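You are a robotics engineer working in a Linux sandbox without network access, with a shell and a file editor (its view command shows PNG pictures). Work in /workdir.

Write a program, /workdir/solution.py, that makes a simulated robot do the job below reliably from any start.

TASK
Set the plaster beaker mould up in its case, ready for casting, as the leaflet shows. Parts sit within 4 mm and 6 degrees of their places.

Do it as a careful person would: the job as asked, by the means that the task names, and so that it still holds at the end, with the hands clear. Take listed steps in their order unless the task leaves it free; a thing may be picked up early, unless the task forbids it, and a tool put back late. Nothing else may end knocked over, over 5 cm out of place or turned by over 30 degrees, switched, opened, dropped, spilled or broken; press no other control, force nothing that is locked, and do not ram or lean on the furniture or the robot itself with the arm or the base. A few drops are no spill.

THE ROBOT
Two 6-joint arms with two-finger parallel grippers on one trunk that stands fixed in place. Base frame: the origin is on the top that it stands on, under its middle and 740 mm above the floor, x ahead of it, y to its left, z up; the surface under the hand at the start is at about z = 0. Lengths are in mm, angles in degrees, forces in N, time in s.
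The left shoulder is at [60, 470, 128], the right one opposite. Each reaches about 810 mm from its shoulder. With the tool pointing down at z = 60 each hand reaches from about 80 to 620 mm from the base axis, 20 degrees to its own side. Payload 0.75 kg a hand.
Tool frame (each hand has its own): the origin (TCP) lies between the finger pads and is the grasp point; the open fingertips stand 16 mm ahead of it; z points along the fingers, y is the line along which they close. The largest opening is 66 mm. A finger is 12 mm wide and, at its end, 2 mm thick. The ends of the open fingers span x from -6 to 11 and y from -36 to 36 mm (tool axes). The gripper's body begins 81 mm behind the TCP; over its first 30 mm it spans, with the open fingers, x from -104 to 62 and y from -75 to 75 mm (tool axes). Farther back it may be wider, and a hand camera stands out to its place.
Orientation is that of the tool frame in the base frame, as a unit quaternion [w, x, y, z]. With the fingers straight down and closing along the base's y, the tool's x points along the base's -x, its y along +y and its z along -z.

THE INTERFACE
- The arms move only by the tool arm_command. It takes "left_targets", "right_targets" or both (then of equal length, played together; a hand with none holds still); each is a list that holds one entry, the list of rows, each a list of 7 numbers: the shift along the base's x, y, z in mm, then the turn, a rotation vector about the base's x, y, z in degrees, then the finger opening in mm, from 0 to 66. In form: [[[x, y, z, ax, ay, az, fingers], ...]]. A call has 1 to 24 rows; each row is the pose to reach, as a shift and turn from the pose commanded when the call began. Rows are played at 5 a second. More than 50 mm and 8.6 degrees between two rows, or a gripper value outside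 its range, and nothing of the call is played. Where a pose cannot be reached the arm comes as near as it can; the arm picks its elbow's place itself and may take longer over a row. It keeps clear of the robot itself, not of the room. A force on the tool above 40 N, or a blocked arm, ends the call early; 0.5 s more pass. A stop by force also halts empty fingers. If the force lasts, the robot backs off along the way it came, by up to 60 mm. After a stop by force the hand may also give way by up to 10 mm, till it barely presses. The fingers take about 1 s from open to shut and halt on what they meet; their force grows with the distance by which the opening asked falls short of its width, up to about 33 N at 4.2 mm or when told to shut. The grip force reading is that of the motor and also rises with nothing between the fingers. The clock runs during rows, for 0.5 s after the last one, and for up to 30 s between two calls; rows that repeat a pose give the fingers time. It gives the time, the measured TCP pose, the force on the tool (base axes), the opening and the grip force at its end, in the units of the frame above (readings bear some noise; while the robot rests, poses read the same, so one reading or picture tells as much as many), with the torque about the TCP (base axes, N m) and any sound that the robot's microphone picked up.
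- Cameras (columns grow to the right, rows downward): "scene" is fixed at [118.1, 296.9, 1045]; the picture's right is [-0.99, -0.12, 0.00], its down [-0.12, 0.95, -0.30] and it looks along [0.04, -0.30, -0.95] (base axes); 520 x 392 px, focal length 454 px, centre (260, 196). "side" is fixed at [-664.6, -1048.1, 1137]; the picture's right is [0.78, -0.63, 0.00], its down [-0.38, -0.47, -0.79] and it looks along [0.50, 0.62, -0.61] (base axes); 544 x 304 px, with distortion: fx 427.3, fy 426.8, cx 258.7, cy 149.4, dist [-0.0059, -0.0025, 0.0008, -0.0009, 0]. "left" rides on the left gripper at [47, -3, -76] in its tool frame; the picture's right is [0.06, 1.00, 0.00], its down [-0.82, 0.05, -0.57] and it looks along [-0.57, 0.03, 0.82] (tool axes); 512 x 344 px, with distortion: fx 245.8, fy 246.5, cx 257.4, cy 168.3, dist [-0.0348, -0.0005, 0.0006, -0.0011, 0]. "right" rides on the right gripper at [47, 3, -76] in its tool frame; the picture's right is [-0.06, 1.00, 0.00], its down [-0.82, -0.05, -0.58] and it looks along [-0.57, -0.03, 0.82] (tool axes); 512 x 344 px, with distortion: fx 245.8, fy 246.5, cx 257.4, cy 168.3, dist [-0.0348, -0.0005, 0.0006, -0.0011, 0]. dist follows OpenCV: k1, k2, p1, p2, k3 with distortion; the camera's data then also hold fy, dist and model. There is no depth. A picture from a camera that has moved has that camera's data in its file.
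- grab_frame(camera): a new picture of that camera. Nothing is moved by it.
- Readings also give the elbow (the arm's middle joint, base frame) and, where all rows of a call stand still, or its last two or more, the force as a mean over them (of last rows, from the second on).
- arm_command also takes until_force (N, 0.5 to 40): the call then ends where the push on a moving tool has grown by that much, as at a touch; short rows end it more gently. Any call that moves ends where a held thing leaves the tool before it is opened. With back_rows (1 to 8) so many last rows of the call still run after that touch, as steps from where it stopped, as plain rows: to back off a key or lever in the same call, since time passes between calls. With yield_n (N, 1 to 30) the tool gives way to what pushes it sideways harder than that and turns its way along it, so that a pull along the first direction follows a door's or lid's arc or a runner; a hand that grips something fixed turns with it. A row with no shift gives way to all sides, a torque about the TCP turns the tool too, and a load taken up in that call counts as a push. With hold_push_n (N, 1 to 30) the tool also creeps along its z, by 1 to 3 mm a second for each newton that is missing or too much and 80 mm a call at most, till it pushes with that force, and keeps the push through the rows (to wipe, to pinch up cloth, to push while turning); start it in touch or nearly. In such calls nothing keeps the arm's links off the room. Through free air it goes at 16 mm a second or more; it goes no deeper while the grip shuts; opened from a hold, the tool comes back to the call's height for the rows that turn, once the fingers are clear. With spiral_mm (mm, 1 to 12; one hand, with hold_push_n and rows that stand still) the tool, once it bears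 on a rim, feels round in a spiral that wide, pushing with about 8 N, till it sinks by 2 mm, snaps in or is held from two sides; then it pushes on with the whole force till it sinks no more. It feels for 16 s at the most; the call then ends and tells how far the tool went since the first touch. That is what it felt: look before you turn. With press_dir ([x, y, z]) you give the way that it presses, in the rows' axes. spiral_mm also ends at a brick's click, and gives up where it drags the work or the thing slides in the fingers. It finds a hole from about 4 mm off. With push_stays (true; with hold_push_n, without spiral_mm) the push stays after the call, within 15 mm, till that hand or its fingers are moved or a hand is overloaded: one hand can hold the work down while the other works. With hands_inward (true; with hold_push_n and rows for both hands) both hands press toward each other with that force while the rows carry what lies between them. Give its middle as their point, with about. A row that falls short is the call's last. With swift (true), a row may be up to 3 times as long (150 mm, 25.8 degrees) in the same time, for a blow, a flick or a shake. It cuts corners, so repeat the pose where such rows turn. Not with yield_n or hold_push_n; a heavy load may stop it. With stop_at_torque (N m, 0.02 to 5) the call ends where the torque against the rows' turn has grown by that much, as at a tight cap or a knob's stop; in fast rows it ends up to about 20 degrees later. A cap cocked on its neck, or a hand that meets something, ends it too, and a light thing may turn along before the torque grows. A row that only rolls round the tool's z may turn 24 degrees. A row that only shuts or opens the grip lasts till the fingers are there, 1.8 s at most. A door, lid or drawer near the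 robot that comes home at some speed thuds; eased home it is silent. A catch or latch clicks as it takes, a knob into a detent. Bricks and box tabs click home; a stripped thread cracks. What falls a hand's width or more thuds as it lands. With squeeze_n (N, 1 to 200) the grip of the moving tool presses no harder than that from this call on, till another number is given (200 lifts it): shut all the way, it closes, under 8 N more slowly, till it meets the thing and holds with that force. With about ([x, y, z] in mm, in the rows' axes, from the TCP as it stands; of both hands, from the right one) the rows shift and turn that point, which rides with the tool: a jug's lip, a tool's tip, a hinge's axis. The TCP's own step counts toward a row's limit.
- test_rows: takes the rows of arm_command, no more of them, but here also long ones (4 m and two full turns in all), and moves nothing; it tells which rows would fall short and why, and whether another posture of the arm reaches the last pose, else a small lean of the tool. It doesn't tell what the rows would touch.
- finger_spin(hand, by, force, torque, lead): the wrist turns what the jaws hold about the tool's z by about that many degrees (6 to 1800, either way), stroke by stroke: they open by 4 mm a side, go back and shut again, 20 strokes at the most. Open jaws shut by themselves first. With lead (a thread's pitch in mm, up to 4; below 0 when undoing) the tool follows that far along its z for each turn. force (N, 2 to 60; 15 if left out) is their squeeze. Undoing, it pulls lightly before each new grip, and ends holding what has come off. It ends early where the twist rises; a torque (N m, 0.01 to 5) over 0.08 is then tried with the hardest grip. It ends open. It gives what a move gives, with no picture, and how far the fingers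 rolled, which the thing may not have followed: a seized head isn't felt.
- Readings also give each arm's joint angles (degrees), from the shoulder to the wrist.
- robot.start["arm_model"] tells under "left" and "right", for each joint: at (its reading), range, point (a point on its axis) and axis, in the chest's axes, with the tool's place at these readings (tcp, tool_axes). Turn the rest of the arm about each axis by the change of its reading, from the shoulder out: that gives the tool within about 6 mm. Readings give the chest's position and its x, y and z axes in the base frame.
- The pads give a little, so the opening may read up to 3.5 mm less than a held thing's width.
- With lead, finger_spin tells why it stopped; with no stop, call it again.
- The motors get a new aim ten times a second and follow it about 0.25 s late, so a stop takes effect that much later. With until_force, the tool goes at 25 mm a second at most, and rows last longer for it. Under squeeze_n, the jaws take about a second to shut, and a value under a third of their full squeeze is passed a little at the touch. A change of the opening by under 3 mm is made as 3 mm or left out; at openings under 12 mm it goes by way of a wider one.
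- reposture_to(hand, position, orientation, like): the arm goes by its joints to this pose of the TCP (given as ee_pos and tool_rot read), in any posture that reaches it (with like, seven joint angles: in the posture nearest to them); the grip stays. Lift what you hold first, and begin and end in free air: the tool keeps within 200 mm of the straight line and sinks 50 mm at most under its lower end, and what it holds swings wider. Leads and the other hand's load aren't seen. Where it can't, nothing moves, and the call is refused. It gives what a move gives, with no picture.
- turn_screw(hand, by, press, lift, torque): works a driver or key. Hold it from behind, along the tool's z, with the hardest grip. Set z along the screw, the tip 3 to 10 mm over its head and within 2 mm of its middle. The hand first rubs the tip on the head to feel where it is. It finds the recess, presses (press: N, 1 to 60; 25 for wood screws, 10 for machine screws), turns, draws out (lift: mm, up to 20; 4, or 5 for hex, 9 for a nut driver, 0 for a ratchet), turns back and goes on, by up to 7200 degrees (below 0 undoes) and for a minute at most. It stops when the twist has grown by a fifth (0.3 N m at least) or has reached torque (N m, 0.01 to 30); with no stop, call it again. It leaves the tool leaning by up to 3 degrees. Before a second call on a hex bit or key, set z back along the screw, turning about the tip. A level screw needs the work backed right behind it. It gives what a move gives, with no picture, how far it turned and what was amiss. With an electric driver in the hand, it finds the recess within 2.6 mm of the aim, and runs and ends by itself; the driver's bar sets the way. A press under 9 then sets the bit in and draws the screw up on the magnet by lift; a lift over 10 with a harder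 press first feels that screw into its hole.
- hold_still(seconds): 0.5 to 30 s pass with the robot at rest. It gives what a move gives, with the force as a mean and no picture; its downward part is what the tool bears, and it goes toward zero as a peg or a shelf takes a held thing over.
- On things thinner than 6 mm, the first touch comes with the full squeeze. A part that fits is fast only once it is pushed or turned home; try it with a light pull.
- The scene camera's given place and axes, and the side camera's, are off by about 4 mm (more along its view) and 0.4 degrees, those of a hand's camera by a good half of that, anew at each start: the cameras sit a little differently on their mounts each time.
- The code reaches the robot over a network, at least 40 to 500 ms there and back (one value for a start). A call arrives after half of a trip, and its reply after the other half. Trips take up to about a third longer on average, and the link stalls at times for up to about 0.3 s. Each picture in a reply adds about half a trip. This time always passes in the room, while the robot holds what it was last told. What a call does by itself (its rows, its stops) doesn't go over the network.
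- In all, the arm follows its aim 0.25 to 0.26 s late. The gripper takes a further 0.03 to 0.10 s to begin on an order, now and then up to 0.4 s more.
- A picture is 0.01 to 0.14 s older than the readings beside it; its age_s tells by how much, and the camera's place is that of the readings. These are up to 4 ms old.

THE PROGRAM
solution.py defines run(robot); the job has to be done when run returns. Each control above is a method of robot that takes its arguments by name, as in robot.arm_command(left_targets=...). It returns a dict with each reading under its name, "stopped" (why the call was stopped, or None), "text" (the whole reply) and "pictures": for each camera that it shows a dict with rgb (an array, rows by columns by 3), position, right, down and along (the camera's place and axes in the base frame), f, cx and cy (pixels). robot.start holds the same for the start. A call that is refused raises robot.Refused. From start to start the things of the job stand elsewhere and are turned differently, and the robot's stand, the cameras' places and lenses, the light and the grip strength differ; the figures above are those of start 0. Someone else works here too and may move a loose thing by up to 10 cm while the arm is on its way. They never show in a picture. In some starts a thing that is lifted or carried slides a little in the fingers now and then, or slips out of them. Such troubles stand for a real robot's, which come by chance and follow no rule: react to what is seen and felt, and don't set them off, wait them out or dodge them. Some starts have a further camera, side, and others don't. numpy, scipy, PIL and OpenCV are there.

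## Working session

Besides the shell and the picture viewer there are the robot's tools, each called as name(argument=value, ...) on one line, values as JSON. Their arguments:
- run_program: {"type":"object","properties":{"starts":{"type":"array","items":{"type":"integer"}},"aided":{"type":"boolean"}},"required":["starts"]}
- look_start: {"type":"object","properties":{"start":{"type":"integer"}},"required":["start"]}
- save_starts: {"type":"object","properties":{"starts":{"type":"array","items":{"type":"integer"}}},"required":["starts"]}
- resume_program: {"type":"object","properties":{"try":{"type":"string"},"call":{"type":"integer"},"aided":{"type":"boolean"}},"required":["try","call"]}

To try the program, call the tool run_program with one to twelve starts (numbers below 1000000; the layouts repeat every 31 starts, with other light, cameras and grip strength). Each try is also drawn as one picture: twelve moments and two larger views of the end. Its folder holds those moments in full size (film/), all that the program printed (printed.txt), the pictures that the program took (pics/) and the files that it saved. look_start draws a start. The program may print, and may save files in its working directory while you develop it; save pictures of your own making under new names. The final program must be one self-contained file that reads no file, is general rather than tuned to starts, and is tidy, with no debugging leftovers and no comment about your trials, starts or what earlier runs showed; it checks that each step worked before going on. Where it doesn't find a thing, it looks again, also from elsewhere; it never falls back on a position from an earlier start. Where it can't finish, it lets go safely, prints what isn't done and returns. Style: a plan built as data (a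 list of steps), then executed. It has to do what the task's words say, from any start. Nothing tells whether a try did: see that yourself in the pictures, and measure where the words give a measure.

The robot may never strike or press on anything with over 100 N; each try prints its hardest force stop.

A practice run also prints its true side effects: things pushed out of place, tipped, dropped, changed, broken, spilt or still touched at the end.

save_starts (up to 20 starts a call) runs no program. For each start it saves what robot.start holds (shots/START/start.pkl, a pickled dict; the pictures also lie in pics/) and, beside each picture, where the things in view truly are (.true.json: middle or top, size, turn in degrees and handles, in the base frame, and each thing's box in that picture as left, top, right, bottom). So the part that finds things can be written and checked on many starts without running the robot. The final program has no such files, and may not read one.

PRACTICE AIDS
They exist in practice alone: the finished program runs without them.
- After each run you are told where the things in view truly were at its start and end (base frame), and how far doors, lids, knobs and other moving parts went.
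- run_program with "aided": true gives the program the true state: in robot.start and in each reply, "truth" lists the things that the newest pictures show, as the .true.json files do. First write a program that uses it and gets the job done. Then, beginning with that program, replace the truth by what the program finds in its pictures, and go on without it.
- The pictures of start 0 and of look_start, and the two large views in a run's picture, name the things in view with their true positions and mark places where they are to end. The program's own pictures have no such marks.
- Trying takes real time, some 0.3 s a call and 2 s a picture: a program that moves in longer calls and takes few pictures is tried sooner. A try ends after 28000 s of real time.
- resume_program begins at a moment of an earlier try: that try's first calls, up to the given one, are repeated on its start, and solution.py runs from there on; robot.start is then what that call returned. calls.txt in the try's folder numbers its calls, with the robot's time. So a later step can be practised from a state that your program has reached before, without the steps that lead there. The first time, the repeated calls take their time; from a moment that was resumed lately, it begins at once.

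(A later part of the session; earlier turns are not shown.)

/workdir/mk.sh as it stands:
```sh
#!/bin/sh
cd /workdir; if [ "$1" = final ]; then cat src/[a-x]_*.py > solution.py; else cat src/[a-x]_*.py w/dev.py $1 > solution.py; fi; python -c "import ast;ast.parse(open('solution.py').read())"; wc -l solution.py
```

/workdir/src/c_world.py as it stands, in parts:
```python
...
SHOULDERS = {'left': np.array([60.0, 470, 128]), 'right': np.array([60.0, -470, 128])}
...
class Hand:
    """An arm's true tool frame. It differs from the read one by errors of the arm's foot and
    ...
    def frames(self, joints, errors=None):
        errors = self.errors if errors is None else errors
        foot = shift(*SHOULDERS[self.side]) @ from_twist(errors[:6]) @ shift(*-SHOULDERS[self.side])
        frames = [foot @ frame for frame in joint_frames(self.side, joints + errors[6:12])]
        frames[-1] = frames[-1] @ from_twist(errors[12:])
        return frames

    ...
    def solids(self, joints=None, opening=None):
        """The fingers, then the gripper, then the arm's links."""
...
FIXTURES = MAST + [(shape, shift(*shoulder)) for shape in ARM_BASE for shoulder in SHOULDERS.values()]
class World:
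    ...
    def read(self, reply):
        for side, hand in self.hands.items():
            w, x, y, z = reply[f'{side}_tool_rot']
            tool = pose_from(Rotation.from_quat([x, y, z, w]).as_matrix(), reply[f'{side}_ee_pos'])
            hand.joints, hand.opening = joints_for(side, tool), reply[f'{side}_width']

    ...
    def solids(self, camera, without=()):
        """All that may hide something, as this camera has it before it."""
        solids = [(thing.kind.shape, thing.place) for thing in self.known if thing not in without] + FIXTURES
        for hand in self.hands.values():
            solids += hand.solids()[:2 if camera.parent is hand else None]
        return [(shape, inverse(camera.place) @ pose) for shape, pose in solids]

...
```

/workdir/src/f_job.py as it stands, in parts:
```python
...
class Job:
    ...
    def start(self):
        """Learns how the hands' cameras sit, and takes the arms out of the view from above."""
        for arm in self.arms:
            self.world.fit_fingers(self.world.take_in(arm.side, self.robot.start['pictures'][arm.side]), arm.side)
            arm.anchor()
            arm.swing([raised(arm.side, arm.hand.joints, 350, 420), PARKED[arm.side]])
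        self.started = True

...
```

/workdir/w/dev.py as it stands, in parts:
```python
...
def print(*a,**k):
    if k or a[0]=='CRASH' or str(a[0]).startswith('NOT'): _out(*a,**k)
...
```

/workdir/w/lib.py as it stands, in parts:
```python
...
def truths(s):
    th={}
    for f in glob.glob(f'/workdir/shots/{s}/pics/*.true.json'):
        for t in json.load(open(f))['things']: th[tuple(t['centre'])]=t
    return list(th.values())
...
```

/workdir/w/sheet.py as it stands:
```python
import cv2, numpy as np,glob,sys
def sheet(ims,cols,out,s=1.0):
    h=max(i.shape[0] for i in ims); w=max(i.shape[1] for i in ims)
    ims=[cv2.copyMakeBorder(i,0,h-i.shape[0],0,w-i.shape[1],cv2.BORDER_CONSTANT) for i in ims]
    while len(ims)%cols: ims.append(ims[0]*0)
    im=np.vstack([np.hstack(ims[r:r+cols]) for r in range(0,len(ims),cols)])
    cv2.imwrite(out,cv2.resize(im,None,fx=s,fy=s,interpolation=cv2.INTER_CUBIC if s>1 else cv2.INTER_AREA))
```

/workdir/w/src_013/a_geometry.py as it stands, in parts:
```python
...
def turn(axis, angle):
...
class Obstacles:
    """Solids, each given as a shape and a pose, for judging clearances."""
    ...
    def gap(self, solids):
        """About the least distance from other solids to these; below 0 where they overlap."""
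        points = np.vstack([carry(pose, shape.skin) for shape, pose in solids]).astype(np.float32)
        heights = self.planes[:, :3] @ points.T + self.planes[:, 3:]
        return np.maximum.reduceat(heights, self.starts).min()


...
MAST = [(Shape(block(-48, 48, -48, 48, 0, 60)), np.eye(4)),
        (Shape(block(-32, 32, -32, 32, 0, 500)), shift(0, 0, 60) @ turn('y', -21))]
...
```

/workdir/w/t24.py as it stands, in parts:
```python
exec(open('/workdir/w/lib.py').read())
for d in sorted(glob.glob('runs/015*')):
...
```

```bash
cd /workdir && cat src/f_job.py; cat w/dev.py; cat w/x1.py; cat w/lib.py; cat w/sm.py; cat w/lg.sh
```

```text
# ---------------------------------------------------------------- the job

@dataclass(frozen=True, eq=False)
class Step:
    what: str
    kind: Kind
    seat: np.ndarray     # in the frame of the case, whose y points away from the robot


COLLAR_LEVEL = FLOOR + SIDE_HEIGHT
PLAN = [
    Step('the foot piece into the recess', FOOT, standing(0, 0, 0, FLOOR - PEG_HEIGHT)),
    Step('the near side piece into the case', SIDE, standing(0, 0, 0, FLOOR)),
    Step('the right side piece into the case', SIDE, standing(0, 0, 90, FLOOR)),
    Step('the far side piece into the case', SIDE, standing(0, 0, 180, FLOOR)),
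    Step('the left side piece into the case', SIDE, standing(0, 0, 270, FLOOR)),
    Step('the near collar half onto the keys', COLLAR, standing(0, 0, 0, COLLAR_LEVEL)),
    Step('the far collar half onto the keys', COLLAR, standing(0, 0, 180, COLLAR_LEVEL)),
    Step('the band onto the shoulders', BAND, standing(0, 0, 0, FLOOR + SHOULDER_HEIGHT)),
    Step('the filling cup into the collar', CUP, standing(0, 0, 0, COLLAR_LEVEL + COLLAR_HEIGHT - SPIGOT_HEIGHT)),
]
SETBACKS_A_STEP = 8
VIGOURS = (1, 1.3, 1.7, 1, 2.2, 0.6, 1.5)
SEARCH_POINTS = [(10, -240), (10, 240), (130, 0), (400, 0)] + list(itertools.product((200, 430), (-400, -200, 200, 400)))


def astray(part, seat):
    """How far, in mm and in degrees, a part in the case is from a seat."""
    middle = (part.kind.shape.low + part.kind.shape.high) / 2
    error, period = inverse(seat) @ part.pose, part.kind.period or 1e-3
    twisted = (yaw_of(error) + period / 2) % period - period / 2
    return np.linalg.norm(carry(error, middle) - middle), np.hypot(lean_of(error), twisted)


class Job:
    def __init__(self, robot):
        self.robot, self.world = robot, World(robot.start)
        self.arms = [Arm(robot, self.world, side) for side in SHOULDERS]
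        self.planner = Planner(self.world, self.arms)
        self.seated, self.watcher = {}, None
        self.started = self.calibrated = False

    # ---- seeing

    def snap(self, name):
        return self.world.take_in(name, self.robot.grab_frame(camera=name)['pictures'][name])

    def inspect(self, name):
        """Takes a picture, drops from the world what is no longer there, and looks for what is missing."""
        world, view = self.world, self.snap(name)
        matches = world.track(view, name)
        if name == 'scene' and matches[world.case].bad:
            world.loosen(world.case, ON_TABLE * (30, 30, 1, 1, 1, 8))
            matches = world.track(view, name, world.case)
        for thing, match in matches.items():
            if match.bad and (name == 'scene' or match.samples > 80) and not thing.parent and thing is not world.case:
                world.forget(thing)
        if world.missing:
            world.find_missing(view, name)
            world.track(view, name)

    def survey(self):
        """Finds everything: from above, and what is hidden there with the hands' cameras."""
        world = self.world
        self.inspect('scene')
        lost_at = [thing.last_seen for thing in world.missing if thing.last_seen]
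        for x, y in lost_at + sorted(SEARCH_POINTS, key=world.share_in_sight) if world.missing else ():
            arm = self.arms[0 if y > 0 else 1]
            if self.reach(arm, [joints for _, _, joints in self.planner.viewpoints(arm, (x, y, 30), 200)]):
                self.inspect(arm.side)
                self.travel(arm, PARKED[arm.side])
            if not world.missing:
                break
        if world.missing:
            raise Setback('not found: ' + ', '.join(thing.kind.name for thing in world.missing))

    def calibrate(self):
        """Each hand looks at the case from several sides, which shows the errors of its arm."""
        for arm in self.arms:
            used = []
            for _, yaw, joints in self.planner.viewpoints(arm, carry(self.world.case.place, (0, 0, RIM))):
                if len(used) < 4 and all(abs((yaw - other + 180) % 360 - 180) >= 60 for other, _ in used):
                    used.append((yaw, joints))
            for _, joints in sorted(used, key=lambda view: view[1][5]):
                if self.reach(arm, [joints]):
                    self.inspect(arm.side)
            self.travel(arm, PARKED[arm.side])
        self.calibrated = True

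    def check_free(self, arm, part):
        """Looks whether a part that no hand holds is where it is thought to be."""
        freedom = np.ones(6) if part.parent else ON_TABLE
        if not self.world.refit(self.snap(arm.side), arm.side, part, [freedom, 4 * freedom]).good:
            self.world.forget(part)
            raise Setback(f'the {part.kind.name} is not where it was')

    @staticmethod
    def gripping(arm):
        width = HANDLING[arm.load.kind].width
        return 0.55 * width < arm.hand.opening < width + 7

    def check_held(self, arm, strict=True):
        """Looks how the load sits in the fingers now, with the hand's own camera and with a watching one."""
        world, part = self.world, arm.load
        if not self.gripping(arm):
            raise Setback(f'the {part.kind.name} is not in the fingers')
        spreads, pivot = np.outer((1, 3, 7), IN_FINGERS), inverse(part.pose) @ FINGER_TIP
        if world.refit(self.snap(arm.side), arm.side, part, spreads, pivot).sharp < 0.33 and strict:
            raise Setback(f'the {part.kind.name} sits oddly in the fingers')
        if self.watcher and np.hypot(*(part.middle - world.case.middle)[:2]) < 90:
            world.track(self.snap(self.watcher.side), self.watcher.side, part)

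    # ---- moving

    def reach(self, arm, postures):
        """Takes an arm to the first of some postures to which it has a clear way; tells whether there is one."""
        for joints in postures[:6]:
            stops = self.planner.route(arm, joints)
            if stops:
                arm.swing(stops)
                return True
        return False

    def travel(self, arm, joints):
        if not self.reach(arm, [joints]):
            raise Setback(f'the {arm.side} arm has no clear way')

    def watch(self, transfer):
        """Posts the idle hand where its camera sees the seat, if it can get to such a place."""
        idle = next(arm for arm in self.arms if arm is not transfer.arm)
        if self.reach(idle, self.planner.watchpoints(idle, transfer)):
            self.watcher = idle

    def pick(self, transfer):
        arm, part, grip = transfer.arm, transfer.part, transfer.grip
        handling, tip = HANDLING[part.kind], FINGER_TIP[:3, 3]
        arm.opening = min(handling.width + 20, WIDEST)
        self.travel(arm, arm.hand.joints_for(part.place @ above(part.kind, grip, 30)))
        self.check_free(arm, part)
        arm.slide([part.place @ above(part.kind, grip, 8)])
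        self.check_free(arm, part)
        arm.trim(part.place @ above(part.kind, grip, 8), tip, 1.5)
        for _ in range(3):
            arm.slide([part.place @ grip], pace=8, learn=False)
            short = -arm.miss(part.place @ grip, tip)[2]
            if not 2 < abs(short) < 7:
                break
        if short > 4:
            raise Setback(f'the fingers do not get round the {part.kind.name}')
        arm.trim(part.place @ grip, tip, 0.8)
        arm.set_fingers(0, squeeze_n=handling.squeeze)
        lift = handling.way_in.approach[-1][2] + 10 if part.parent else 25
        self.world.put(part, arm.hand, part.place, np.zeros(6))
        self.world.loosen(part, (0.4, 0.4, 0.1, 1.3, 0.5, 1), shift(*part.kind.base.mean(0)))
        arm.load = part
        arm.lift(lift)
        self.check_held(arm)

    def lower(self, transfer, stops, vigour, bias):
        """Takes the load down through some stops, and looks where it has got to."""
        shifts = swaying(transfer.offsets.mean(0), np.multiply(stops, (vigour, vigour, 1, vigour)) + (*bias, 0, 0))
        transfer.arm.steer([transfer.tool(offset) for offset in shifts], transfer.lead)
        self.check_held(transfer.arm, strict=bool(transfer.bed))

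    def sink(self, transfer, vigour, bias):
        """Lowers the load into its seat; tells whether it got there, or stopped or tipped on something."""
        *stages, last = transfer.way_in.stages
        for stops in stages:
            self.lower(transfer, stops, vigour, bias)
            if transfer.offsets[:, 2].max() > stops[-1][2] + 5.5 or lean_of(transfer.part.place) > 3:
                return False
        self.lower(transfer, last, vigour, bias)
        if 1.6 < transfer.offsets[:, 2].mean() < 6 and lean_of(transfer.part.place) < 3:
            self.lower(transfer, [(0, 0, -5, 1.2)], vigour, bias)
        return transfer.offsets[:, 2].mean() < 2.4

    def place(self, transfer):
        """Sets the load down. Where it catches and tips, the next try keeps toward its low side."""
        arm, part, approach = transfer.arm, transfer.part, transfer.way_in.approach
        self.travel(arm, arm.hand.joints_for(transfer.tool(approach[0])))
        if transfer.bed and self.gripping(arm):
            self.watch(transfer)
        self.check_held(arm, strict=bool(transfer.bed))
        bias = np.zeros(2)
        for vigour in VIGOURS:
            arm.slide([transfer.tool(offset) for offset in approach[1:]])
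            self.check_held(arm, strict=bool(transfer.bed))
            miss = arm.miss(transfer.tool(approach[-1]), transfer.lead)
            if np.hypot(*miss[:2]) < 4 and miss[2] < 6 and np.linalg.norm(miss[3:]) < 2:
                arm.trim(transfer.tool(approach[-1]), transfer.lead, 0.8 if transfer.bed else 3)
                if self.sink(transfer, vigour, bias) or not transfer.bed:
                    return self.release(transfer)
                bias = 0.5 * bias + np.clip(20 * (inverse(transfer.goal()) @ part.place)[:2, 2], -1, 1)
            arm.lift(approach[-2][2] + 4 - transfer.offsets[:, 2].min())
        raise Setback(f'the {part.kind.name} does not go into its place')

    def release(self, transfer):
        arm, part, world = transfer.arm, transfer.part, self.world
        arm.set_fingers(arm.hand.opening + 12)
        arm.load = None
        world.put(part, transfer.bed, transfer.goal(), np.zeros(6))
        for thing in world.known:
            if transfer.bed and transfer.bed in (thing, thing.parent):
                world.loosen(thing, (0.6, 0.6, 0.05, 0.05, 0.05, 0.3))
        arm.lift(part.place[2, 3] + part.kind.shape.high[2] + 30 - (arm.hand.place @ FINGER_TIP)[2, 3])
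        self.check_free(arm, part)
        if self.watcher:
            world.track(self.snap(self.watcher.side), self.watcher.side, part)

    def withdraw(self):
        """Leaves both hands empty and parked, whatever they were at."""
        self.watcher = None
        for arm in sorted(self.arms, key=lambda arm: bool(arm.load)):
            if arm.load and not self.gripping(arm):
                arm.set_fingers(max(arm.hand.opening, HANDLING[arm.load.kind].width) + 12)
                self.world.forget(arm.load)
                arm.load = None
            if abs(arm.hand.joints - PARKED[arm.side]).max() > 5:
                arm.lift(min(190 - arm.hand.place[2, 3], 64))
                if arm.load:
                    self.place(self.planner.way_down(arm))
                self.travel(arm, PARKED[arm.side])

    def start(self):
        """Learns how the hands' cameras sit, and takes the arms out of the view from above."""
        for arm in self.arms:
            self.world.fit_fingers(self.world.take_in(arm.side, self.robot.start['pictures'][arm.side]), arm.side)
            arm.anchor()
            arm.swing([raised(arm.side, arm.hand.joints, 350, 420), PARKED[arm.side]])
        self.started = True

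    def attempt(self, step):
        """Brings a part to the step's seat, by way of the table if one arm cannot do it alone."""
        if not self.started:
            self.start()
        if not self.calibrated:
            self.withdraw()
            self.survey()
            self.calibrate()
        for _ in range(3):
            self.withdraw()
            self.survey()
            parts = [thing for thing in self.world.known if thing.kind is step.kind and thing not in self.seated.values()]
            transfer = self.planner.transfer([part for part in parts if part.parent] or parts, step.seat)
            self.pick(transfer)
            self.place(transfer)
            if transfer.bed:
                distance, angle = astray(transfer.part, step.seat)
                if distance < 3.2 and angle < 4:
                    self.seated[step] = transfer.part
                    return
        raise Setback(f'the {step.kind.name} does not stay in its place')

    def persist(self, action):
        """Tries an action again after each setback; tells whether it came to its end."""
        for _ in range(SETBACKS_A_STEP):
            try:
                action()
                return True
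            except (Setback, self.robot.Refused) as trouble:
                print(f'Setback: {trouble}')
        return False


def run(robot):
    job = Job(robot)
    for step in PLAN:
        if not job.persist(lambda: job.attempt(step)):
            break
    job.persist(job.withdraw)
    for step in PLAN:
        print('Done:' if step in job.seated else 'NOT done:', step.what)

# ================= development hooks (not part of the final program)
import pickle, time, traceback
np.set_printoptions(precision=1, suppress=True, linewidth=220, sign=' ', floatmode='fixed')
_K={'side piece':SIDE,'collar half':COLLAR,'foot piece':FOOT,'filling cup':CUP,'mould band':BAND,'mould case':CASE,'leaflet':LEAFLET}
_D=dict(n=0,truth=None,time=0,calls=0,rec=[],job=None)
_GIVEUP=1; _KEEP=False
_log=open('log.txt','w')
def _L(*a): print('%3d %4.0f'%(_D['calls'],_D['time']),*a,file=_log,flush=True)
class _Robot:
    def __init__(s,r): s.r=r; s.start=r.start; s.Refused=r.Refused
    def __getattr__(s,n):
        def f(**kw):
            try: r=getattr(s.r,n)(**kw)
            except Exception as e: _L('REFUSED',n,str(e)[:300]); raise
            _D['calls']+=1; _D['time']=r.get('time',_D['time']); _D['rec'].append((n,kw,r)); _D['load']=_D['job'] and [a.load and a.load.kind.name for a in _D['job'].arms]; r['load']=_D['load']
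            if n=='grab_frame': _D['truth']=r.get('truth'); _D['rgb']=r['pictures'][kw['camera']]['rgb']
            else:
                _D['last']=r
                if r.get('stopped') or 'reach' in r['text'] or 'sound' in r['text'].lower() or 'heard' in r['text'].lower(): _L('REPLY',n,r.get('stopped'),[l for l in r['text'].split('\n') if not l.startswith(('left','right','chest','time','stopped'))])
            return r
        return f
def _truthlist():
    t=_D['truth']
    if not t: return []
    if isinstance(t,dict): t=t.get('things',[x for v in t.values() if isinstance(v,list) for x in v])
    return [x for x in t if x.get('name') in _K]
def _mid(k): return (k.shape.low+k.shape.high)/2
def _err(W,th):
    """estimate minus truth, relative to the case when seen, in the thing's frame"""
    T=_truthlist(); c=[t for t in T if _K[t['name']] is th.kind]
    if not c: return None
    cs=[t for t in T if t['name']=='mould case']
    if cs: _D['case']=cs[0]
    fix=np.eye(4); cs=_D.get('case')
    if cs and W.case.pose is not None:
        y=yaw_of(W.case.place); fix=standing(*cs['centre'][:2],y+(cs['yaw']-y+45)%90-45)@inverse(W.case.place)
    P=fix@th.place; m=carry(P,_mid(th.kind)); t=min(c,key=lambda t:np.linalg.norm(m-t['centre'])); p=th.kind.period or 1e-3; _D['t']=t
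    return np.r_[(m-t['centre'])@P[:3,:3],(yaw_of(P)-t['yaw']+p/2)%p-p/2]
def _overlay(W,view,name,s=2):
    cam=W.cameras[name]; im=cv2.resize(np.ascontiguousarray(np.clip(view.rgb[:,:,::-1],0,255)).astype(np.uint8),None,fx=s,fy=s,interpolation=cv2.INTER_CUBIC)
    none=np.zeros(len(W.covariance))
    for th,e in W._sight(view,cam,W.known,none).items():
        px,_=e.project(W.before(cam,th,none)[0])
        for p,o in zip(px,e.outer): cv2.circle(im,tuple(int(round(v*16)) for v in (p+.5)*s-.5),14,(0,0,255) if o else (255,0,255),-1,cv2.LINE_AA,4)
    return im
_track=World.track
def _t(W,view,name,doubted=None):
    t0=time.process_time(); pre=None if doubted is None else doubted.place
    m=_track(W,view,name,doubted); _D['n']+=1; dt=time.process_time()-t0
    s=' '.join('%s%d:%d/%.0f/%.0f%s'%(t.kind.name[:2],W.things.index(t),x.samples,x.sharp*100,x.filled*100,'' if x.good else '!' if x.bad else '?') for t,x in m.items() if x.seen and (t is doubted or t is W.case or not x.good))
    if doubted is not None:
        mid=shift(*_mid(doubted.kind)); s+=' | chg %s'%to_twist(inverse(pre@mid)@doubted.place@mid); e=_err(W,doubted)
        if e is not None: s+=' err %s'%e+(' tilt %s'%_D['t']['tilt'] if _D['t']['tilt'] else '')
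    _L('  pic%d %s %.1fs'%(_D['n'],name,dt),s)
    im=_overlay(W,view,name); cv2.putText(im,'%d %s'%(_D['n'],name),(8,26),0,.9,(0,255,255),2); cv2.imwrite('ov%03d.jpg'%_D['n'],im,[1,88])
    return m
World.track=_t
def _wrap(cls,name,after=None,before=None):
    f=getattr(cls,name)
    def g(s,*a,**k):
        if before: before(s,*a,**k)
        t0=time.process_time(); r=f(s,*a,**k); _D['dt']=time.process_time()-t0
        if after: after(s,r,*a,**k)
        return r
    setattr(cls,name,g)
_wrap(World,'find_missing',lambda W,r,*a:_L('  find %.1fs missing'%_D['dt'],[t.kind.name for t in W.missing],'leaflet',None if W.leaflet.pose is None else np.r_[W.leaflet.middle[:2],yaw_of(W.leaflet.pose)],[(t['centre'][:2],t['yaw']) for t in _truthlist() if t['name']=='leaflet']))
_wrap(Job,'attempt',before=lambda J,st:_L('STEP',st.what))
_wrap(Job,'calibrate',lambda J,r:[_L('  errors',a.side,a.hand.errors[:12]) for a in J.arms])
_wrap(Planner,'transfer',lambda P,t,*a:_L(' transfer %.1fs'%_D['dt'],t.arm.side,t.part.kind.name,P.world.things.index(t.part),'at',t.part.middle,'tilt %.0f'%(180-lean_of(t.grip)),'to','case' if t.bed else t.seat[:2,3]))
def _slid(A,r,tools,*a,**k):
    l=_D['last']; _L('  slide miss',A.miss(tools[-1],FINGER_TIP[:3,3]),'F',np.array(l[A.side+'_force']),'w %.1f'%A.hand.opening)
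_wrap(Arm,'slide',_slid)
_wrap(Arm,'trim',lambda A,r,tool,p,n:_L('  trim  miss',A.miss(tool,p)))
_wrap(Arm,'set_fingers',lambda A,r,o,**k:_L('  fingers',o,'->',A.hand.opening,_D['last'][A.side+'_finger_force']))
def _rel(J,r,t):
    if t.bed: _L(' RELEASED off',to_twist(inverse(t.seat@shift(*_mid(t.part.kind)))@t.part.pose@shift(*_mid(t.part.kind))),'lean %.1f'%lean_of(t.part.pose))
_wrap(Job,'release',_rel)
_wrap(Job,'sink',lambda J,r,t,v,b:_L('  SINK' if r else '  STALL',t.part.kind.name,v,t.offsets.mean(0)))
_wrap(Job,'lower',lambda J,r,t,st,v,b:_L('  lower to',st[-1],b,'at',t.offsets.mean(0),'max %.1f'%t.offsets[:,2].max(),'rot',to_twist(inverse(t.goal())@t.part.place)[3:],'F',np.array(_D['last'][t.arm.side+'_force'])))
_wrap(Job,'start',before=lambda J:_D.update(job=J))
_wrap(Job,'watch',lambda J,r,t:_L('  watcher %.1fs'%_D['dt'],J.watcher and J.watcher.hand.place[:3,3]))
def _snap(J):
    W=J.world
    pickle.dump(dict(cov=W.covariance,err={k:h.errors for k,h in W.hands.items()},cams={k:c.pose for k,c in W.cameras.items()},mounts=W.mounts,things=[(t.parent is W.case,t.pose) for t in W.things],learnt=[a.learnt for a in J.arms],seated={PLAN.index(k):W.things.index(v) for k,v in J.seated.items()},start=J.robot.start if 'pictures' in J.robot.start and len(J.robot.start['pictures'])>2 else _D['start0'],cal=J.calibrated),open('snap%03d.pkl'%_D['calls'],'wb'))
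    if _D.get('lost',0)>=_GIVEUP: raise RuntimeError('lost part')
_wrap(Job,'survey',before=_snap)
_init=Setback.__init__
def _sb(s,*a): Exception.__init__(s,*a); _D['lost']=_D.get('lost',0)+('not found' in a[0]); _L('SETBACK',*a)
Setback.__init__=_sb
_out=print
def print(*a,**k):
    if k or a[0]=='CRASH' or str(a[0]).startswith('NOT'): _out(*a,**k)
def _load(robot,f):
    S=pickle.load(open(f,'rb')); now=robot.start; robot.start=S['start']; J=_Job(robot); W=J.world; _D.update(job=J,start0=S['start'],last=now)
    W.covariance=S['cov']; W.mounts=S['mounts']
    for k,h in W.hands.items(): h.errors=S['err'][k]
    for k,c in W.cameras.items(): c.pose=S['cams'][k]
    for t,(inc,p,*rest) in zip(W.things,S['things']): t.parent,t.pose=(W.case if inc else None),p
    W.read(robot.hold_still(seconds=0.5))
    for a,l in zip(J.arms,S['learnt']): a.learnt=l; a.anchor()
    J.seated={PLAN[k]:W.things[v] for k,v in S['seated'].items()}; J.started=True; J.calibrated=S['cal']
    return J
_Job=Job; _RESUME=None
_run=run
def run(robot):
    global Job
    if _RESUME: Job=lambda r:_load(r,_RESUME)
    try: _run(_Robot(robot))
    except Exception as e: _L('CRASH',traceback.format_exc()[-600:] if 'lost part' not in str(e) else e); print('CRASH',traceback.format_exc()[-300:] if 'lost part' not in str(e) else e)
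    _L('END'); [r.pop('pictures',None) for _,_,r in _D['rec'] if not _KEEP]; print('calls',_D['calls']); pickle.dump((robot.start,_D['rec']),open('rec.pkl','wb'))
_RESUME='/workdir/runs/015_start22/snap123.pkl'
def _run(robot):
    J=Job(robot); rng=np.random.default_rng(0); out=[]
    for arm in J.arms[1:]:
        J.travel(arm,joints_for(arm.side,shift(170,-260,230)@DOWN))
        while len(out)<420:
            if len(out)<300: a=rng.uniform(0,130)*RADIAN; r=rng.uniform(110,240); x,y=60+r*np.cos(a),-470+r*np.sin(a)
            else: a=rng.uniform(-120,30)*RADIAN; r=rng.uniform(70,190); x,y=r*np.cos(a),r*np.sin(a)
            T=standing(x,y,rng.uniform(0,360),rng.uniform(20,80))@DOWN@turn('y',rng.uniform(-30,30)); q=joints_for(arm.side,T)
            if not within_limits(q,3): continue
            qs=np.linspace(arm.command,q,9)[1:]
            r=robot.test_rows(right_targets=[[[*arm._step(arm.command,k).tolist(),50.] for k in qs]])
            out.append((q,r['text']))
    pickle.dump(out,open('tests.pkl','wb'))
import os
os.environ['OMP_NUM_THREADS']=os.environ['OPENBLAS_NUM_THREADS']='1'
import pickle,json,time,sys,glob
for f in sorted(glob.glob('/workdir/src/[a-x]_*.py')): exec(compile(open(f).read(),f,'exec'))
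exec(open('/workdir/w/sheet.py').read())
cv2.setNumThreads(1)
np.set_printoptions(precision=2,suppress=True,linewidth=220,sign=' ',floatmode='fixed')
K={'side piece':SIDE,'collar half':COLLAR,'foot piece':FOOT,'filling cup':CUP,'mould band':BAND,'mould case':CASE,'leaflet':LEAFLET}
def tp(t): return standing(*t['centre'][:2],t['yaw'])@shift(0,{'side piece':35.,'collar half':23.75}.get(t['name'],0))
def truths(s):
    th={}
    for f in glob.glob(f'/workdir/shots/{s}/pics/*.true.json'):
        for t in json.load(open(f))['things']: th[tuple(t['centre'])]=t
    return list(th.values())
def perr(th,truth):
    c=[t for t in truth if K[t['name']] is th.kind]
    if not c: return np.array([99.,99])
    mid=th.kind.base.mean(0)*(1,1,0)
    d=[np.linalg.norm(carry(tp(t),mid)[:2]-carry(th.place,mid)[:2]) for t in c]; t=c[int(np.argmin(d))]; p=th.kind.period or 1e-3
    return np.array([min(d),(yaw_of(th.place)-t['yaw']+p/2)%p-p/2])
"""one line per transfer: sm.py 014 [v]"""
import sys,glob,re
for d in sorted(glob.glob('/workdir/runs/'+sys.argv[1]+'*'),key=lambda d:(d.split('/')[-1][:3],int(re.findall(r'start(\d+)',d)[0]))):
    out=[]
    for l in open(d+'/log.txt'):
        w=l.split()
        if len(w)<3 or not w[0].isdigit(): out.append(l.strip()[:150]+'\n'); continue
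        k=w[2]
        if k=='transfer': out.append(' %s%s%s%s'%(w[4][0].upper(),w[5][:2],w[w.index('tilt')+1],'' if w[-1]=='case' else '>'))
        elif k=='watcher' and w[-1]=='None': out.append('(noW)')
        elif k=='STALL': out.append('[S@%s %s]'%(w[0],w[-1].strip('[]')))
        elif k=='SETBACK': out.append('\n   <%s: %s>'%(w[0],' '.join(w[3:])))
        elif k in('REPLY','REFUSED'): out.append('\n   {%s %s}'%(w[0],' '.join(w[3:])[:140]))
        elif k=='RELEASED':
            v=[float(x) for x in re.findall(r'-?\d+\.\d',l.split('off')[1])]
            if max(map(abs,v))>1.6: out.append('(off %s)'%v[:6])
        elif k=='find' and "missing []" not in l: out.append('?')
        elif k=='NOTE': out.append('\n   *%s %s'%(w[0],' '.join(w[3:])[:140]))
    print(d.split('/')[-1],''.join(out))
#!/bin/sh
awk -v a=$2 -v b=$3 '$1+0>=a && $1+0<=b' /workdir/runs/$1/log.txt | cut -c1-${4:-190}
```

```bash
cd /workdir && sed -i 's/snap123/snap122/' w/x1.py && ls runs/015_start22/*.pkl && ./mk.sh w/x1.py && grep -n "body" runs/015_start3/log.txt | head -3 && tail -5 runs/015_start22/calls.txt
```

```text
runs/015_start22/rec.pkl
runs/015_start22/snap005.pkl
runs/015_start22/snap033.pkl
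runs/015_start22/snap067.pkl
runs/015_start22/snap106.pkl
runs/015_start22/snap122.pkl
runs/015_start22/snap174.pkl
1782 solution.py
170 544.5 s grab_frame
171 549.8 s arm_command
172 554.0 s arm_command
173 554.6 s grab_frame
174 560.0 s arm_command
```

resume_program(try="015_start22", call=122, aided=true)

```text
start 22: the program ran to its end; ended at 613 s after 424 calls; force stops 0; side effects: none; picture: runs/016_start22/film.png
truly, at the start (base frame, mm): foot piece middle [527.0, 394.0, 13.0], turned -32.0 degrees; side piece middle [419.0, 353.0, 46.0], turned 115.0 degrees; side piece middle [375.0, 157.0, 46.0], turned -17.0 degrees; side piece middle [551.0, 235.0, 46.0], turned 159.0 degrees; side piece middle [86.0, 142.0, 46.0], turned 156.0 degrees; collar half middle [133.0, -70.0, 12.0], turned -145.0 degrees; collar half middle [159.0, -275.0, 12.0], turned 88.0 degrees; mould band middle [384.0, -219.0, 16.0], turned 110.0 degrees; filling cup middle [476.0, -26.0, 25.0], turned 78.0 degrees; mould case middle [315.0, 24.0, 31.0], turned -101.0 degrees; leaflet middle [642.0, -52.0, 133.0], turned -100.0 degrees
truly, at the end (base frame, mm): foot piece middle [316.0, 24.0, 33.0], turned -131.0 degrees; side piece middle [328.0, 401.0, 15.0], turned 96.0 degrees; side piece middle [375.0, 157.0, 46.0], turned -17.0 degrees; side piece middle [551.0, 235.0, 46.0], turned 159.0 degrees; side piece middle [281.0, 30.0, 74.0], turned -100.0 degrees; collar half middle [133.0, -70.0, 12.0], turned -145.0 degrees; collar half middle [159.0, -275.0, 12.0], turned 88.0 degrees; mould band middle [384.0, -219.0, 16.0], turned 110.0 degrees; filling cup middle [476.0, -26.0, 25.0], turned 78.0 degrees; mould case middle [315.0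, 24.0, 31.0], turned -101.0 degrees
```

```bash
cd /workdir && cat > w/t30.py <<'E'
exec(open('/workdir/w/lib.py').read())
out=pickle.load(open('runs/016_start22/tests.pkl','rb'))
from collections import Counter
import re
print(Counter(re.sub(r'[-\d.]+','#',t)[:260] for q,t in out).most_common(8))
h=Hand(slice(0,18),'right')
own=[s for s in FIXTURES if np.array_equal(s[1][:3,3],SHOULDERS['right'])]
O=Obstacles(own);M=Obstacles(MAST)
for lo,hi,ob in((0,300,O),(300,420,M)):
    R=[]
    for q,t in out[lo:hi]:
        so=h.solids(q,50)
        R.append((ob.gap(so[:2]),ob.gap(so[2:6]),ob.gap(so[6:7]),'body' in t))
    R=np.array(R); g=R[:,:2].min(1)
    for a in range(-20,80,10):
        m=(g>=a)&(g<a+10); print(a,m.sum(),R[m,3].sum())
E
python w/t30.py; grep -n "REPLY" runs/015_start3/log.txt | head -3
```

```text
[('every row is in reach', 248), ("right hand would fall short: row # (row #: the arm would meet the robot's body; short by # mm and # degrees; no clear posture reaches the last pose from here; it does with the tool turned by [#, #, #] degrees about the base axes)", 37), ("right hand would fall short: row #, # (row #: the arm would meet the robot's body; short by # mm and # degrees; no clear posture reaches the last pose from here)", 37), ("right hand would fall short: row # (row #: the arm would meet the robot's body; short by # mm and # degrees; no clear posture reaches the last pose from here)", 36), ('right hand would fall short: row # (row #: joint # at its end (# is at the shoulder); short by # mm and # degrees; another posture of the arm reaches the last pose)', 14), ('right hand would fall short: row #, #, # (row #: joint # at its end (# is at the shoulder); short by # mm and # degrees; another posture of the arm reaches the last pose)', 9), ('right hand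 would fall short: row #, # (row #: joint # at its end (# is at the shoulder); short by # mm and # degrees; another posture of the arm reaches the last pose)', 9), ('right hand would fall short: row #, # (row #: joint # at its end (# is at the shoulder); short by # mm and # degrees; no clear posture reaches the last pose from here; it does with the tool turned by [#, #, #] degrees about the base axes)', 6)]
-20 18 16.0
-10 31 27.0
0 33 25.0
10 35 22.0
20 31 4.0
30 35 0.0
40 42 0.0
50 33 0.0
60 21 0.0
70 9 0.0
-20 18 13.0
-10 12 2.0
0 9 0.0
10 21 0.0
20 10 0.0
30 11 0.0
40 7 0.0
50 8 0.0
60 4 0.0
70 4 0.0
261:316  750 REPLY arm_command None []
268:325  769 REPLY arm_command None []
275:334  788 REPLY arm_command None []
```

```bash
cd /workdir && cat > w/t30.py <<'E'
exec(open('/workdir/w/lib.py').read())
out=pickle.load(open('runs/016_start22/tests.pkl','rb'))
h=Hand(slice(0,18),'right')
own=[s for s in FIXTURES if np.array_equal(s[1][:3,3],SHOULDERS['right'])]
R=[]
for q,t in out[:300]:
    so=h.solids(q,50)
    T=h.frames(q)[-1]
    g=[Obstacles([o]).gap(so[:6]) for o in own]
    up=Obstacles(so[7:]).gap(so[:6])
    R.append((min(g),np.argmin(g),g[3],g[4],up,np.hypot(*(T[:2,3]-SHOULDERS['right'][:2])),T[2,3],'body' in t,*q))
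R=np.array(R); R=R[np.argsort(R[:,0])]
np.set_printoptions(precision=0)
print(R[(R[:,0]<32)&((R[:,7]==0)|(R[:,0]>14))])
E
python w/t30.py; python - <<'E'
exec(open('/workdir/w/lib.py').read())
L=[]
for s in range(31):
    for t in truths(s):
        if t['name'] in K and t['name'] not in('leaflet','mould case'):
            c=np.array(t['centre'][:2]); L.append((min(np.hypot(*(c-S[:2])) for S in SHOULDERS.values()),s,t['name'],t['centre'],t['yaw']))
for l in sorted(L)[:14]: print(l)
E
```

```text
[[ -26.    4.   21. ...   -6.   58.   15.]
 [ -20.    4.   10. ...    0.   59. -150.]
 [ -14.    4.   19. ...   11.   44.  142.]
 ...
 [  31.    3.   31. ...   -7.   42.   47.]
 [  31.    4.   82. ...   -7.   63.  155.]
 [  32.    4.   48. ...    5.   56.   95.]]
(np.float64(149.56603892595405), 3, 'collar half', [73.0, -321.0, 12.0], 26.0)
(np.float64(152.190669884852), 9, 'foot piece', [79.0, 319.0, 13.0], -49.0)
(np.float64(156.33937443907084), 20, 'side piece', [159.0, 349.0, 46.0], 69.0)
(np.float64(157.47063218263906), 27, 'collar half', [119.0, -324.0, 12.0], -112.0)
(np.float64(164.19500601419034), 13, 'collar half', [224.0, -478.0, 12.0], 166.0)
(np.float64(166.6283289239858), 16, 'collar half', [99.0, -308.0, 12.0], 25.0)
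(np.float64(171.64206943520577), 23, 'collar half', [90.0, -301.0, 12.0], 94.0)
(np.float64(172.8380745090618), 9, 'collar half', [43.0, -298.0, 12.0], -32.0)
(np.float64(177.79201331893398), 30, 'side piece', [131.0, 307.0, 46.0], 108.0)
(np.float64(178.7568180517879), 11, 'side piece', [85.0, 293.0, 46.0], -132.0)
(np.float64(184.85940603604675), 26, 'side piece', [198.0, 347.0, 46.0], 37.0)
(np.float64(186.23103930333417), 8, 'side piece', [211.0, 361.0, 46.0], 135.0)
(np.float64(188.29763673503712), 14, 'collar half', [20.0, -286.0, 12.0], 24.0)
(np.float64(195.0102561405425), 29, 'collar half', [233.0, -380.0, 12.0], 108.0)
```

```bash
cd /workdir && cat > w/t30.py <<'E'
exec(open('/workdir/w/lib.py').read())
out=pickle.load(open('runs/016_start22/tests.pkl','rb'))
h=Hand(slice(0,18),'right')
own=[s for s in FIXTURES if np.array_equal(s[1][:3,3],SHOULDERS['right'])]
R=[]
for q,t in out[:300]:
    if 'at its end' in t: continue
    so=h.solids(q,50)
    T=h.frames(q)[-1]
    g=[Obstacles([o]).gap(so[:6]) for o in own]
    col=Obstacles([(own[4][0],own[4][1]@turn('z',q[0]))])
    R.append((min(g[:3]),g[3],g[4],col.gap(so[:2]),col.gap(so[2:6]),Obstacles(so[7:]).gap(so[:6]),'body' in t))
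R=np.array(R)
for name,g in (('plate',R[:,0]),('all',R[:,:3].min(1)),('rot',R[:,[0,1,3,4]].min(1)),('col',R[:,[1,3,4]].min(1))):
    print(name,[(a,int(((g>=a)&(g<a+5)).sum()),int(R[(g>=a)&(g<a+5),-1].sum())) for a in range(-10,45,5)])
m=(R[:,-1]==1)&(R[:,[1,3,4]].min(1)>20); print(R[m])
E
python w/t30.py
```

```text
plate [(-10, 2, 2), (-5, 6, 6), (0, 6, 6), (5, 15, 15), (10, 19, 17), (15, 19, 16), (20, 21, 14), (25, 18, 8), (30, 33, 12), (35, 18, 3), (40, 16, 0)]
all [(-10, 18, 15), (-5, 12, 12), (0, 14, 11), (5, 17, 14), (10, 15, 11), (15, 17, 11), (20, 15, 4), (25, 13, 0), (30, 18, 0), (35, 10, 0), (40, 18, 0)]
rot [(-10, 11, 11), (-5, 17, 15), (0, 11, 9), (5, 13, 11), (10, 16, 13), (15, 21, 14), (20, 20, 9), (25, 12, 1), (30, 14, 0), (35, 13, 0), (40, 18, 0)]
col [(-10, 11, 11), (-5, 16, 14), (0, 10, 8), (5, 8, 6), (10, 6, 5), (15, 22, 16), (20, 19, 12), (25, 13, 7), (30, 9, 0), (35, 14, 2), (40, 19, 2)]
[[ 17.10  20.33  23.12  52.07  39.83  61.02   1.00]
 [  8.97  24.32  10.24  29.94  22.85  43.87   1.00]
 [ 19.21  27.92  22.97  36.45  28.57  48.98   1.00]
 [ 17.96  32.49  22.65  49.05  27.13  41.89   1.00]
 [ 11.17  43.49  51.71  57.55  50.94  71.50   1.00]
 [ 22.29  22.04  22.29  51.05  28.28  43.99   1.00]
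 [ 12.14  24.11  27.11  47.47  45.95  59.77   1.00]
 [ 14.68  24.25   6.32  42.28  30.95  53.53   1.00]
 [ 23.87  26.24  25.73  47.11  33.08  47.93   1.00]
 [ 27.30  29.82  19.62  48.28  25.77  41.95   1.00]
 [ 24.43  27.60  13.82  58.44  37.90  54.61   1.00]
 [ 20.47  23.41  10.15  37.49  26.24  51.28   1.00]
 [ 20.19  32.02  17.91  34.78  24.77  49.54   1.00]
 [ 10.25  26.09  36.59  45.41  36.28  54.36   1.00]
 [  9.60  35.11  44.52  50.07  56.39  66.93   1.00]
 [ 21.30  22.51  19.54  27.31  31.10  45.00   1.00]
 [  5.77  37.64  26.62  53.31  35.91  59.74   1.00]
 [ 13.84  20.84  20.83  27.62  35.05  44.09   1.00]
 [ 20.74  23.77  35.58  61.23  39.76  53.74   1.00]
 [ 22.41  27.88  32.62  55.38  41.83  62.65   1.00]
 [ 17.82  20.24  26.16  29.49  26.16  46.38   1.00]
 [  4.10  44.45  47.45  57.80  58.61  82.07   1.00]
 [ 33.52  28.44   4.65  44.24  22.23  48.51   1.00]]
```

```bash
cd /workdir && w/lg.sh 015_start21 222 250; w/lg.sh 015_start22 108 130; ls runs/015_start21/pics | tail -42 | tr '\n' ' '; ls runs/015_start22/pics | tail -42| tr '\n' ' '; cat w/sheet.py; python - <<'E'
import pickle
s=pickle.load(open('/workdir/shots/0/start.pkl','rb'))
print([(j['range']) for j in s['arm_model']['left']['joints']] if 'joints' in s['arm_model']['left'] else s['arm_model']['left'])
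E
```

```text
222  582   slide miss [-0.2  0.3 -1.7  0.1  0.0 -0.2] F [ 0.7 -3.9 -0.6] w 33.8
223  582   pic77 left 0.3s ca1:28/73/27 si7:204/82/82 | chg [-0.1  0.2  0.0 -0.0  0.0 -0.3] err [-1.2 -1.2 -0.2  0.1]
224  586   slide miss [-1.1 -0.7 -0.7 -0.1  0.1 -0.0] F [-0.2 -3.2  0.1] w 33.8
227  595   pic78 scene 0.1s ca1:183/92/100
227  595  transfer 0.0s right side piece 7 at [ 108.3    1.6   45.4] tilt 0 to case
230  603   pic79 right 0.4s ca1:29/81/44 si7:211/78/80 | chg [ 0.1  0.3  0.0 -0.0  0.0  0.1] err [-1.1 -0.9 -0.3  0.2]
231  606   slide miss [-0.8 -1.2 -1.0 -0.2 -0.2  0.0] F [ 0.5  3.4 -0.3] w 42.8
232  606   pic80 right 0.3s ca1:26/92/52 si7:235/80/81 | chg [-0.0  0.1  0.0 -0.0  0.0 -0.1] err [-1.1 -0.8 -0.3  0.2]
232  606   trim  miss [-0.5 -0.9 -0.7 -0.3 -0.2  0.0]
233  610   slide miss [-0.3 -0.4 -1.8 -0.1 -0.2  0.1] F [-0.1  3.1 -0.2] w 42.8
233  610   trim  miss [-0.3 -0.4 -1.8 -0.1 -0.2  0.1]
234  612   fingers 0 -> 22.3 25.0
235  615   slide miss [-0.4  1.2  3.6  0.5 -0.1 -0.2] F [ 0.4  3.5 -2.0] w 22.3
236  615   pic81 right 0.4s si7:295/69/89 | chg [ 0.7 -0.2 -0.2  0.7 -0.3  0.2] err [-1.3 -0.7 -0.3  0.5]
237  621 REPLY arm_command stopped in row 11 (right hand): the held thing left the tool; the commanded pose is now the measured one ['heard: thud']
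238  622 SETBACK stopped in row 11 (right hand): the held thing left the tool; the commanded pose is now the measured one
238  622 STEP the far side piece into the case
239  624   fingers 34.5 -> 35.0 0.0
242  632   pic82 scene 0.1s ca1:182/93/100
242  632   find 2.7s missing ['side piece'] leaflet [ 650.0 -141.5  -86.9] []
242  632   pic83 scene 0.1s ca1:182/93/100
245  643   pic84 left 0.1s ca1:65/79/84
245  643   find 1.1s missing ['side piece'] leaflet [ 650.0 -141.5  -86.9] []
245  643   pic85 left 0.1s ca1:64/80/84
250  659   pic86 right 0.1s ca1:165/78/90
250  659   find 0.7s missing ['side piece'] leaflet [ 650.0 -141.5  -86.9] [([666.0, -132.0], -87.0)]
250  659   pic87 right 0.1s ca1:165/79/90
109  330   pic38 left 0.3s si7:188/90/94 | chg [-0.1  0.2  0.0 -0.0  0.0 -0.2] err [-1.4 -1.2 -0.7 -0.1]
110  334   slide miss [ 0.1  0.4 -1.5  0.1  0.4 -0.3] F [-5.9  2.5 -3.0] w 42.1
111  334   pic39 left 0.3s si7:205/89/95 | chg [-0.1  0.1  0.0 -0.0  0.0  0.0] err [-1.5 -1.1 -0.7 -0.1]
111  334   trim  miss [ 0.4  0.4 -1.5  0.2  0.3 -0.3]
112  338   slide miss [ 0.8 -0.1 -0.9 -0.0 -0.1  0.0] F [-0.4 -0.2 -1.8] w 42.1
114  343   trim  miss [ 0.5 -0.0 -1.1 -0.0 -0.1 -0.2]
115  346   fingers 0 -> 22.5 32.9
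116  348   slide miss [ 1.6 -0.4  1.4 -0.1 -0.3 -0.2] F [-3.6  2.4 -5.4] w 22.3
117  348   pic40 left 0.3s si7:243/94/83 | chg [ 0.2 -0.4 -0.5 -0.8  0.2 -0.9] err [-1.1 -1.8 -0.6 -0.8]
117  348 SETBACK the left arm has no clear way
117  348 STEP the right side piece into the case
118  355 REPLY arm_command stopped in row 12 (left hand): the held thing left the tool; the commanded pose is now the measured one []
119  356 SETBACK stopped in row 12 (left hand): the held thing left the tool; the commanded pose is now the measured one
119  356 STEP the right side piece into the case
120  359   fingers 34.5 -> 34.9 0.0
121  362   slide miss [ 0.6  0.3  0.6  0.2  0.0 -0.0] F [ 0.5  1.3 -1.4] w 34.9
123  366   pic41 scene 0.1s ca1:201/74/100
123  366   find 2.3s missing ['side piece'] leaflet [ 635.0  -44.8 -100.5] []
123  366   pic42 scene 0.1s ca1:201/74/100
125  374   pic43 left 0.0s 
125  374   find 0.8s missing ['side piece'] leaflet [ 635.0  -44.8 -100.5] []
125  374   pic44 left 0.0s 
129  388   pic45 right 0.1s ca1:163/83/96
129  388   find 0.7s missing ['side piece'] leaflet [ 635.0  -44.8 -100.5] [([642.0, -52.0], -100.0)]
129  388   pic46 right 0.1s ca1:164/84/96
258_left.json 258_left.png 260_left.json 260_left.png 263_left.json 263_left.png 267_scene.json 267_scene.png 270_right.json 270_right.png 272_right.json 272_right.png 276_right.json 276_right.png 283_scene.json 283_scene.png 286_left.json 286_left.png 291_right.json 291_right.png 296_right.json 296_right.png 300_right.json 300_right.png 304_right.json 304_right.png 308_left.json 308_left.png 312_right.json 312_right.png 317_left.json 317_left.png 322_right.json 322_right.png 326_right.json 326_right.png 331_left.json 331_left.png 336_left.json 336_left.png 339_left.json 339_left.png 124_right.json 124_right.png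 127_left.json 127_left.png 128_right.json 128_right.png 137_scene.json 137_scene.png 139_left.json 139_left.png 141_left.json 141_left.png 148_left.json 148_left.png 155_scene.json 155_scene.png 157_left.json 157_left.png 162_right.json 162_right.png 166_right.json 166_right.png 170_left.json 170_left.png 174_right.json 174_right.png 179_right.json 179_right.png 182_left.json 182_left.png 187_right.json 187_right.png 192_left.json 192_left.png 198_right.json 198_right.png 204_left.json 204_left.png 209_right.json 209_right.png 212_left.json 212_left.png import cv2, numpy as np,glob,sys
def sheet(ims,cols,out,s=1.0):
    h=max(i.shape[0] for i in ims); w=max(i.shape[1] for i in ims)
    ims=[cv2.copyMakeBorder(i,0,h-i.shape[0],0,w-i.shape[1],cv2.BORDER_CONSTANT) for i in ims]
    while len(ims)%cols: ims.append(ims[0]*0)
    im=np.vstack([np.hstack(ims[r:r+cols]) for r in range(0,len(ims),cols)])
    cv2.imwrite(out,cv2.resize(im,None,fx=s,fy=s,interpolation=cv2.INTER_CUBIC if s>1 else cv2.INTER_AREA))
{'at': [53.63, 26.96, 0.0, 51.17, 0.02, 102.77, 53.57], 'range': [[-175.0, 175.0], [-104.0, 70.0], [0.0, 0.0], [2.0, 178.0], [-175.0, 175.0], [-105.0, 126.0], [-175.0, 175.0]], 'point': [[60.0, 470.0, -48.0], [60.0, 470.0, 0.0], [60.0, 470.0, 0.0], [172.1, 317.7, 240.4], [288.2, 160.1, 281.6], [346.2, 81.3, 302.2], [345.2, 82.6, 197.4]], 'axis': [[0.0, 0.0, -1.0], [0.8052, 0.593, 0.0], [0.0, 0.0, 0.0], [0.8052, 0.593, 0.0], [-0.5803, 0.788, -0.2057], [0.8053, 0.5929, -0.0004], [0.0096, -0.0124, 0.9999]], 'slides': [False, False, False, False, False, False, False], 'tcp': [344.4, 83.8, 102.4], 'tool_axes': [[-1.0, 0.0004, 0.0089], [0.0005, 0.9999, 0.0124], [-0.0088, 0.0124, -0.9999]]}
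```

```bash
cd /workdir && python - <<'E'
exec(open('w/sheet.py').read())
f=['runs/015_start21/pics/283_scene.png','runs/015_start22/pics/155_scene.png','runs/015_start21/pics/291_right.png','runs/015_start22/pics/157_left.png']
sheet([cv2.imread(x) for x in f],2,'w/a.png',1.5)
E
```

```text
(no output)
```

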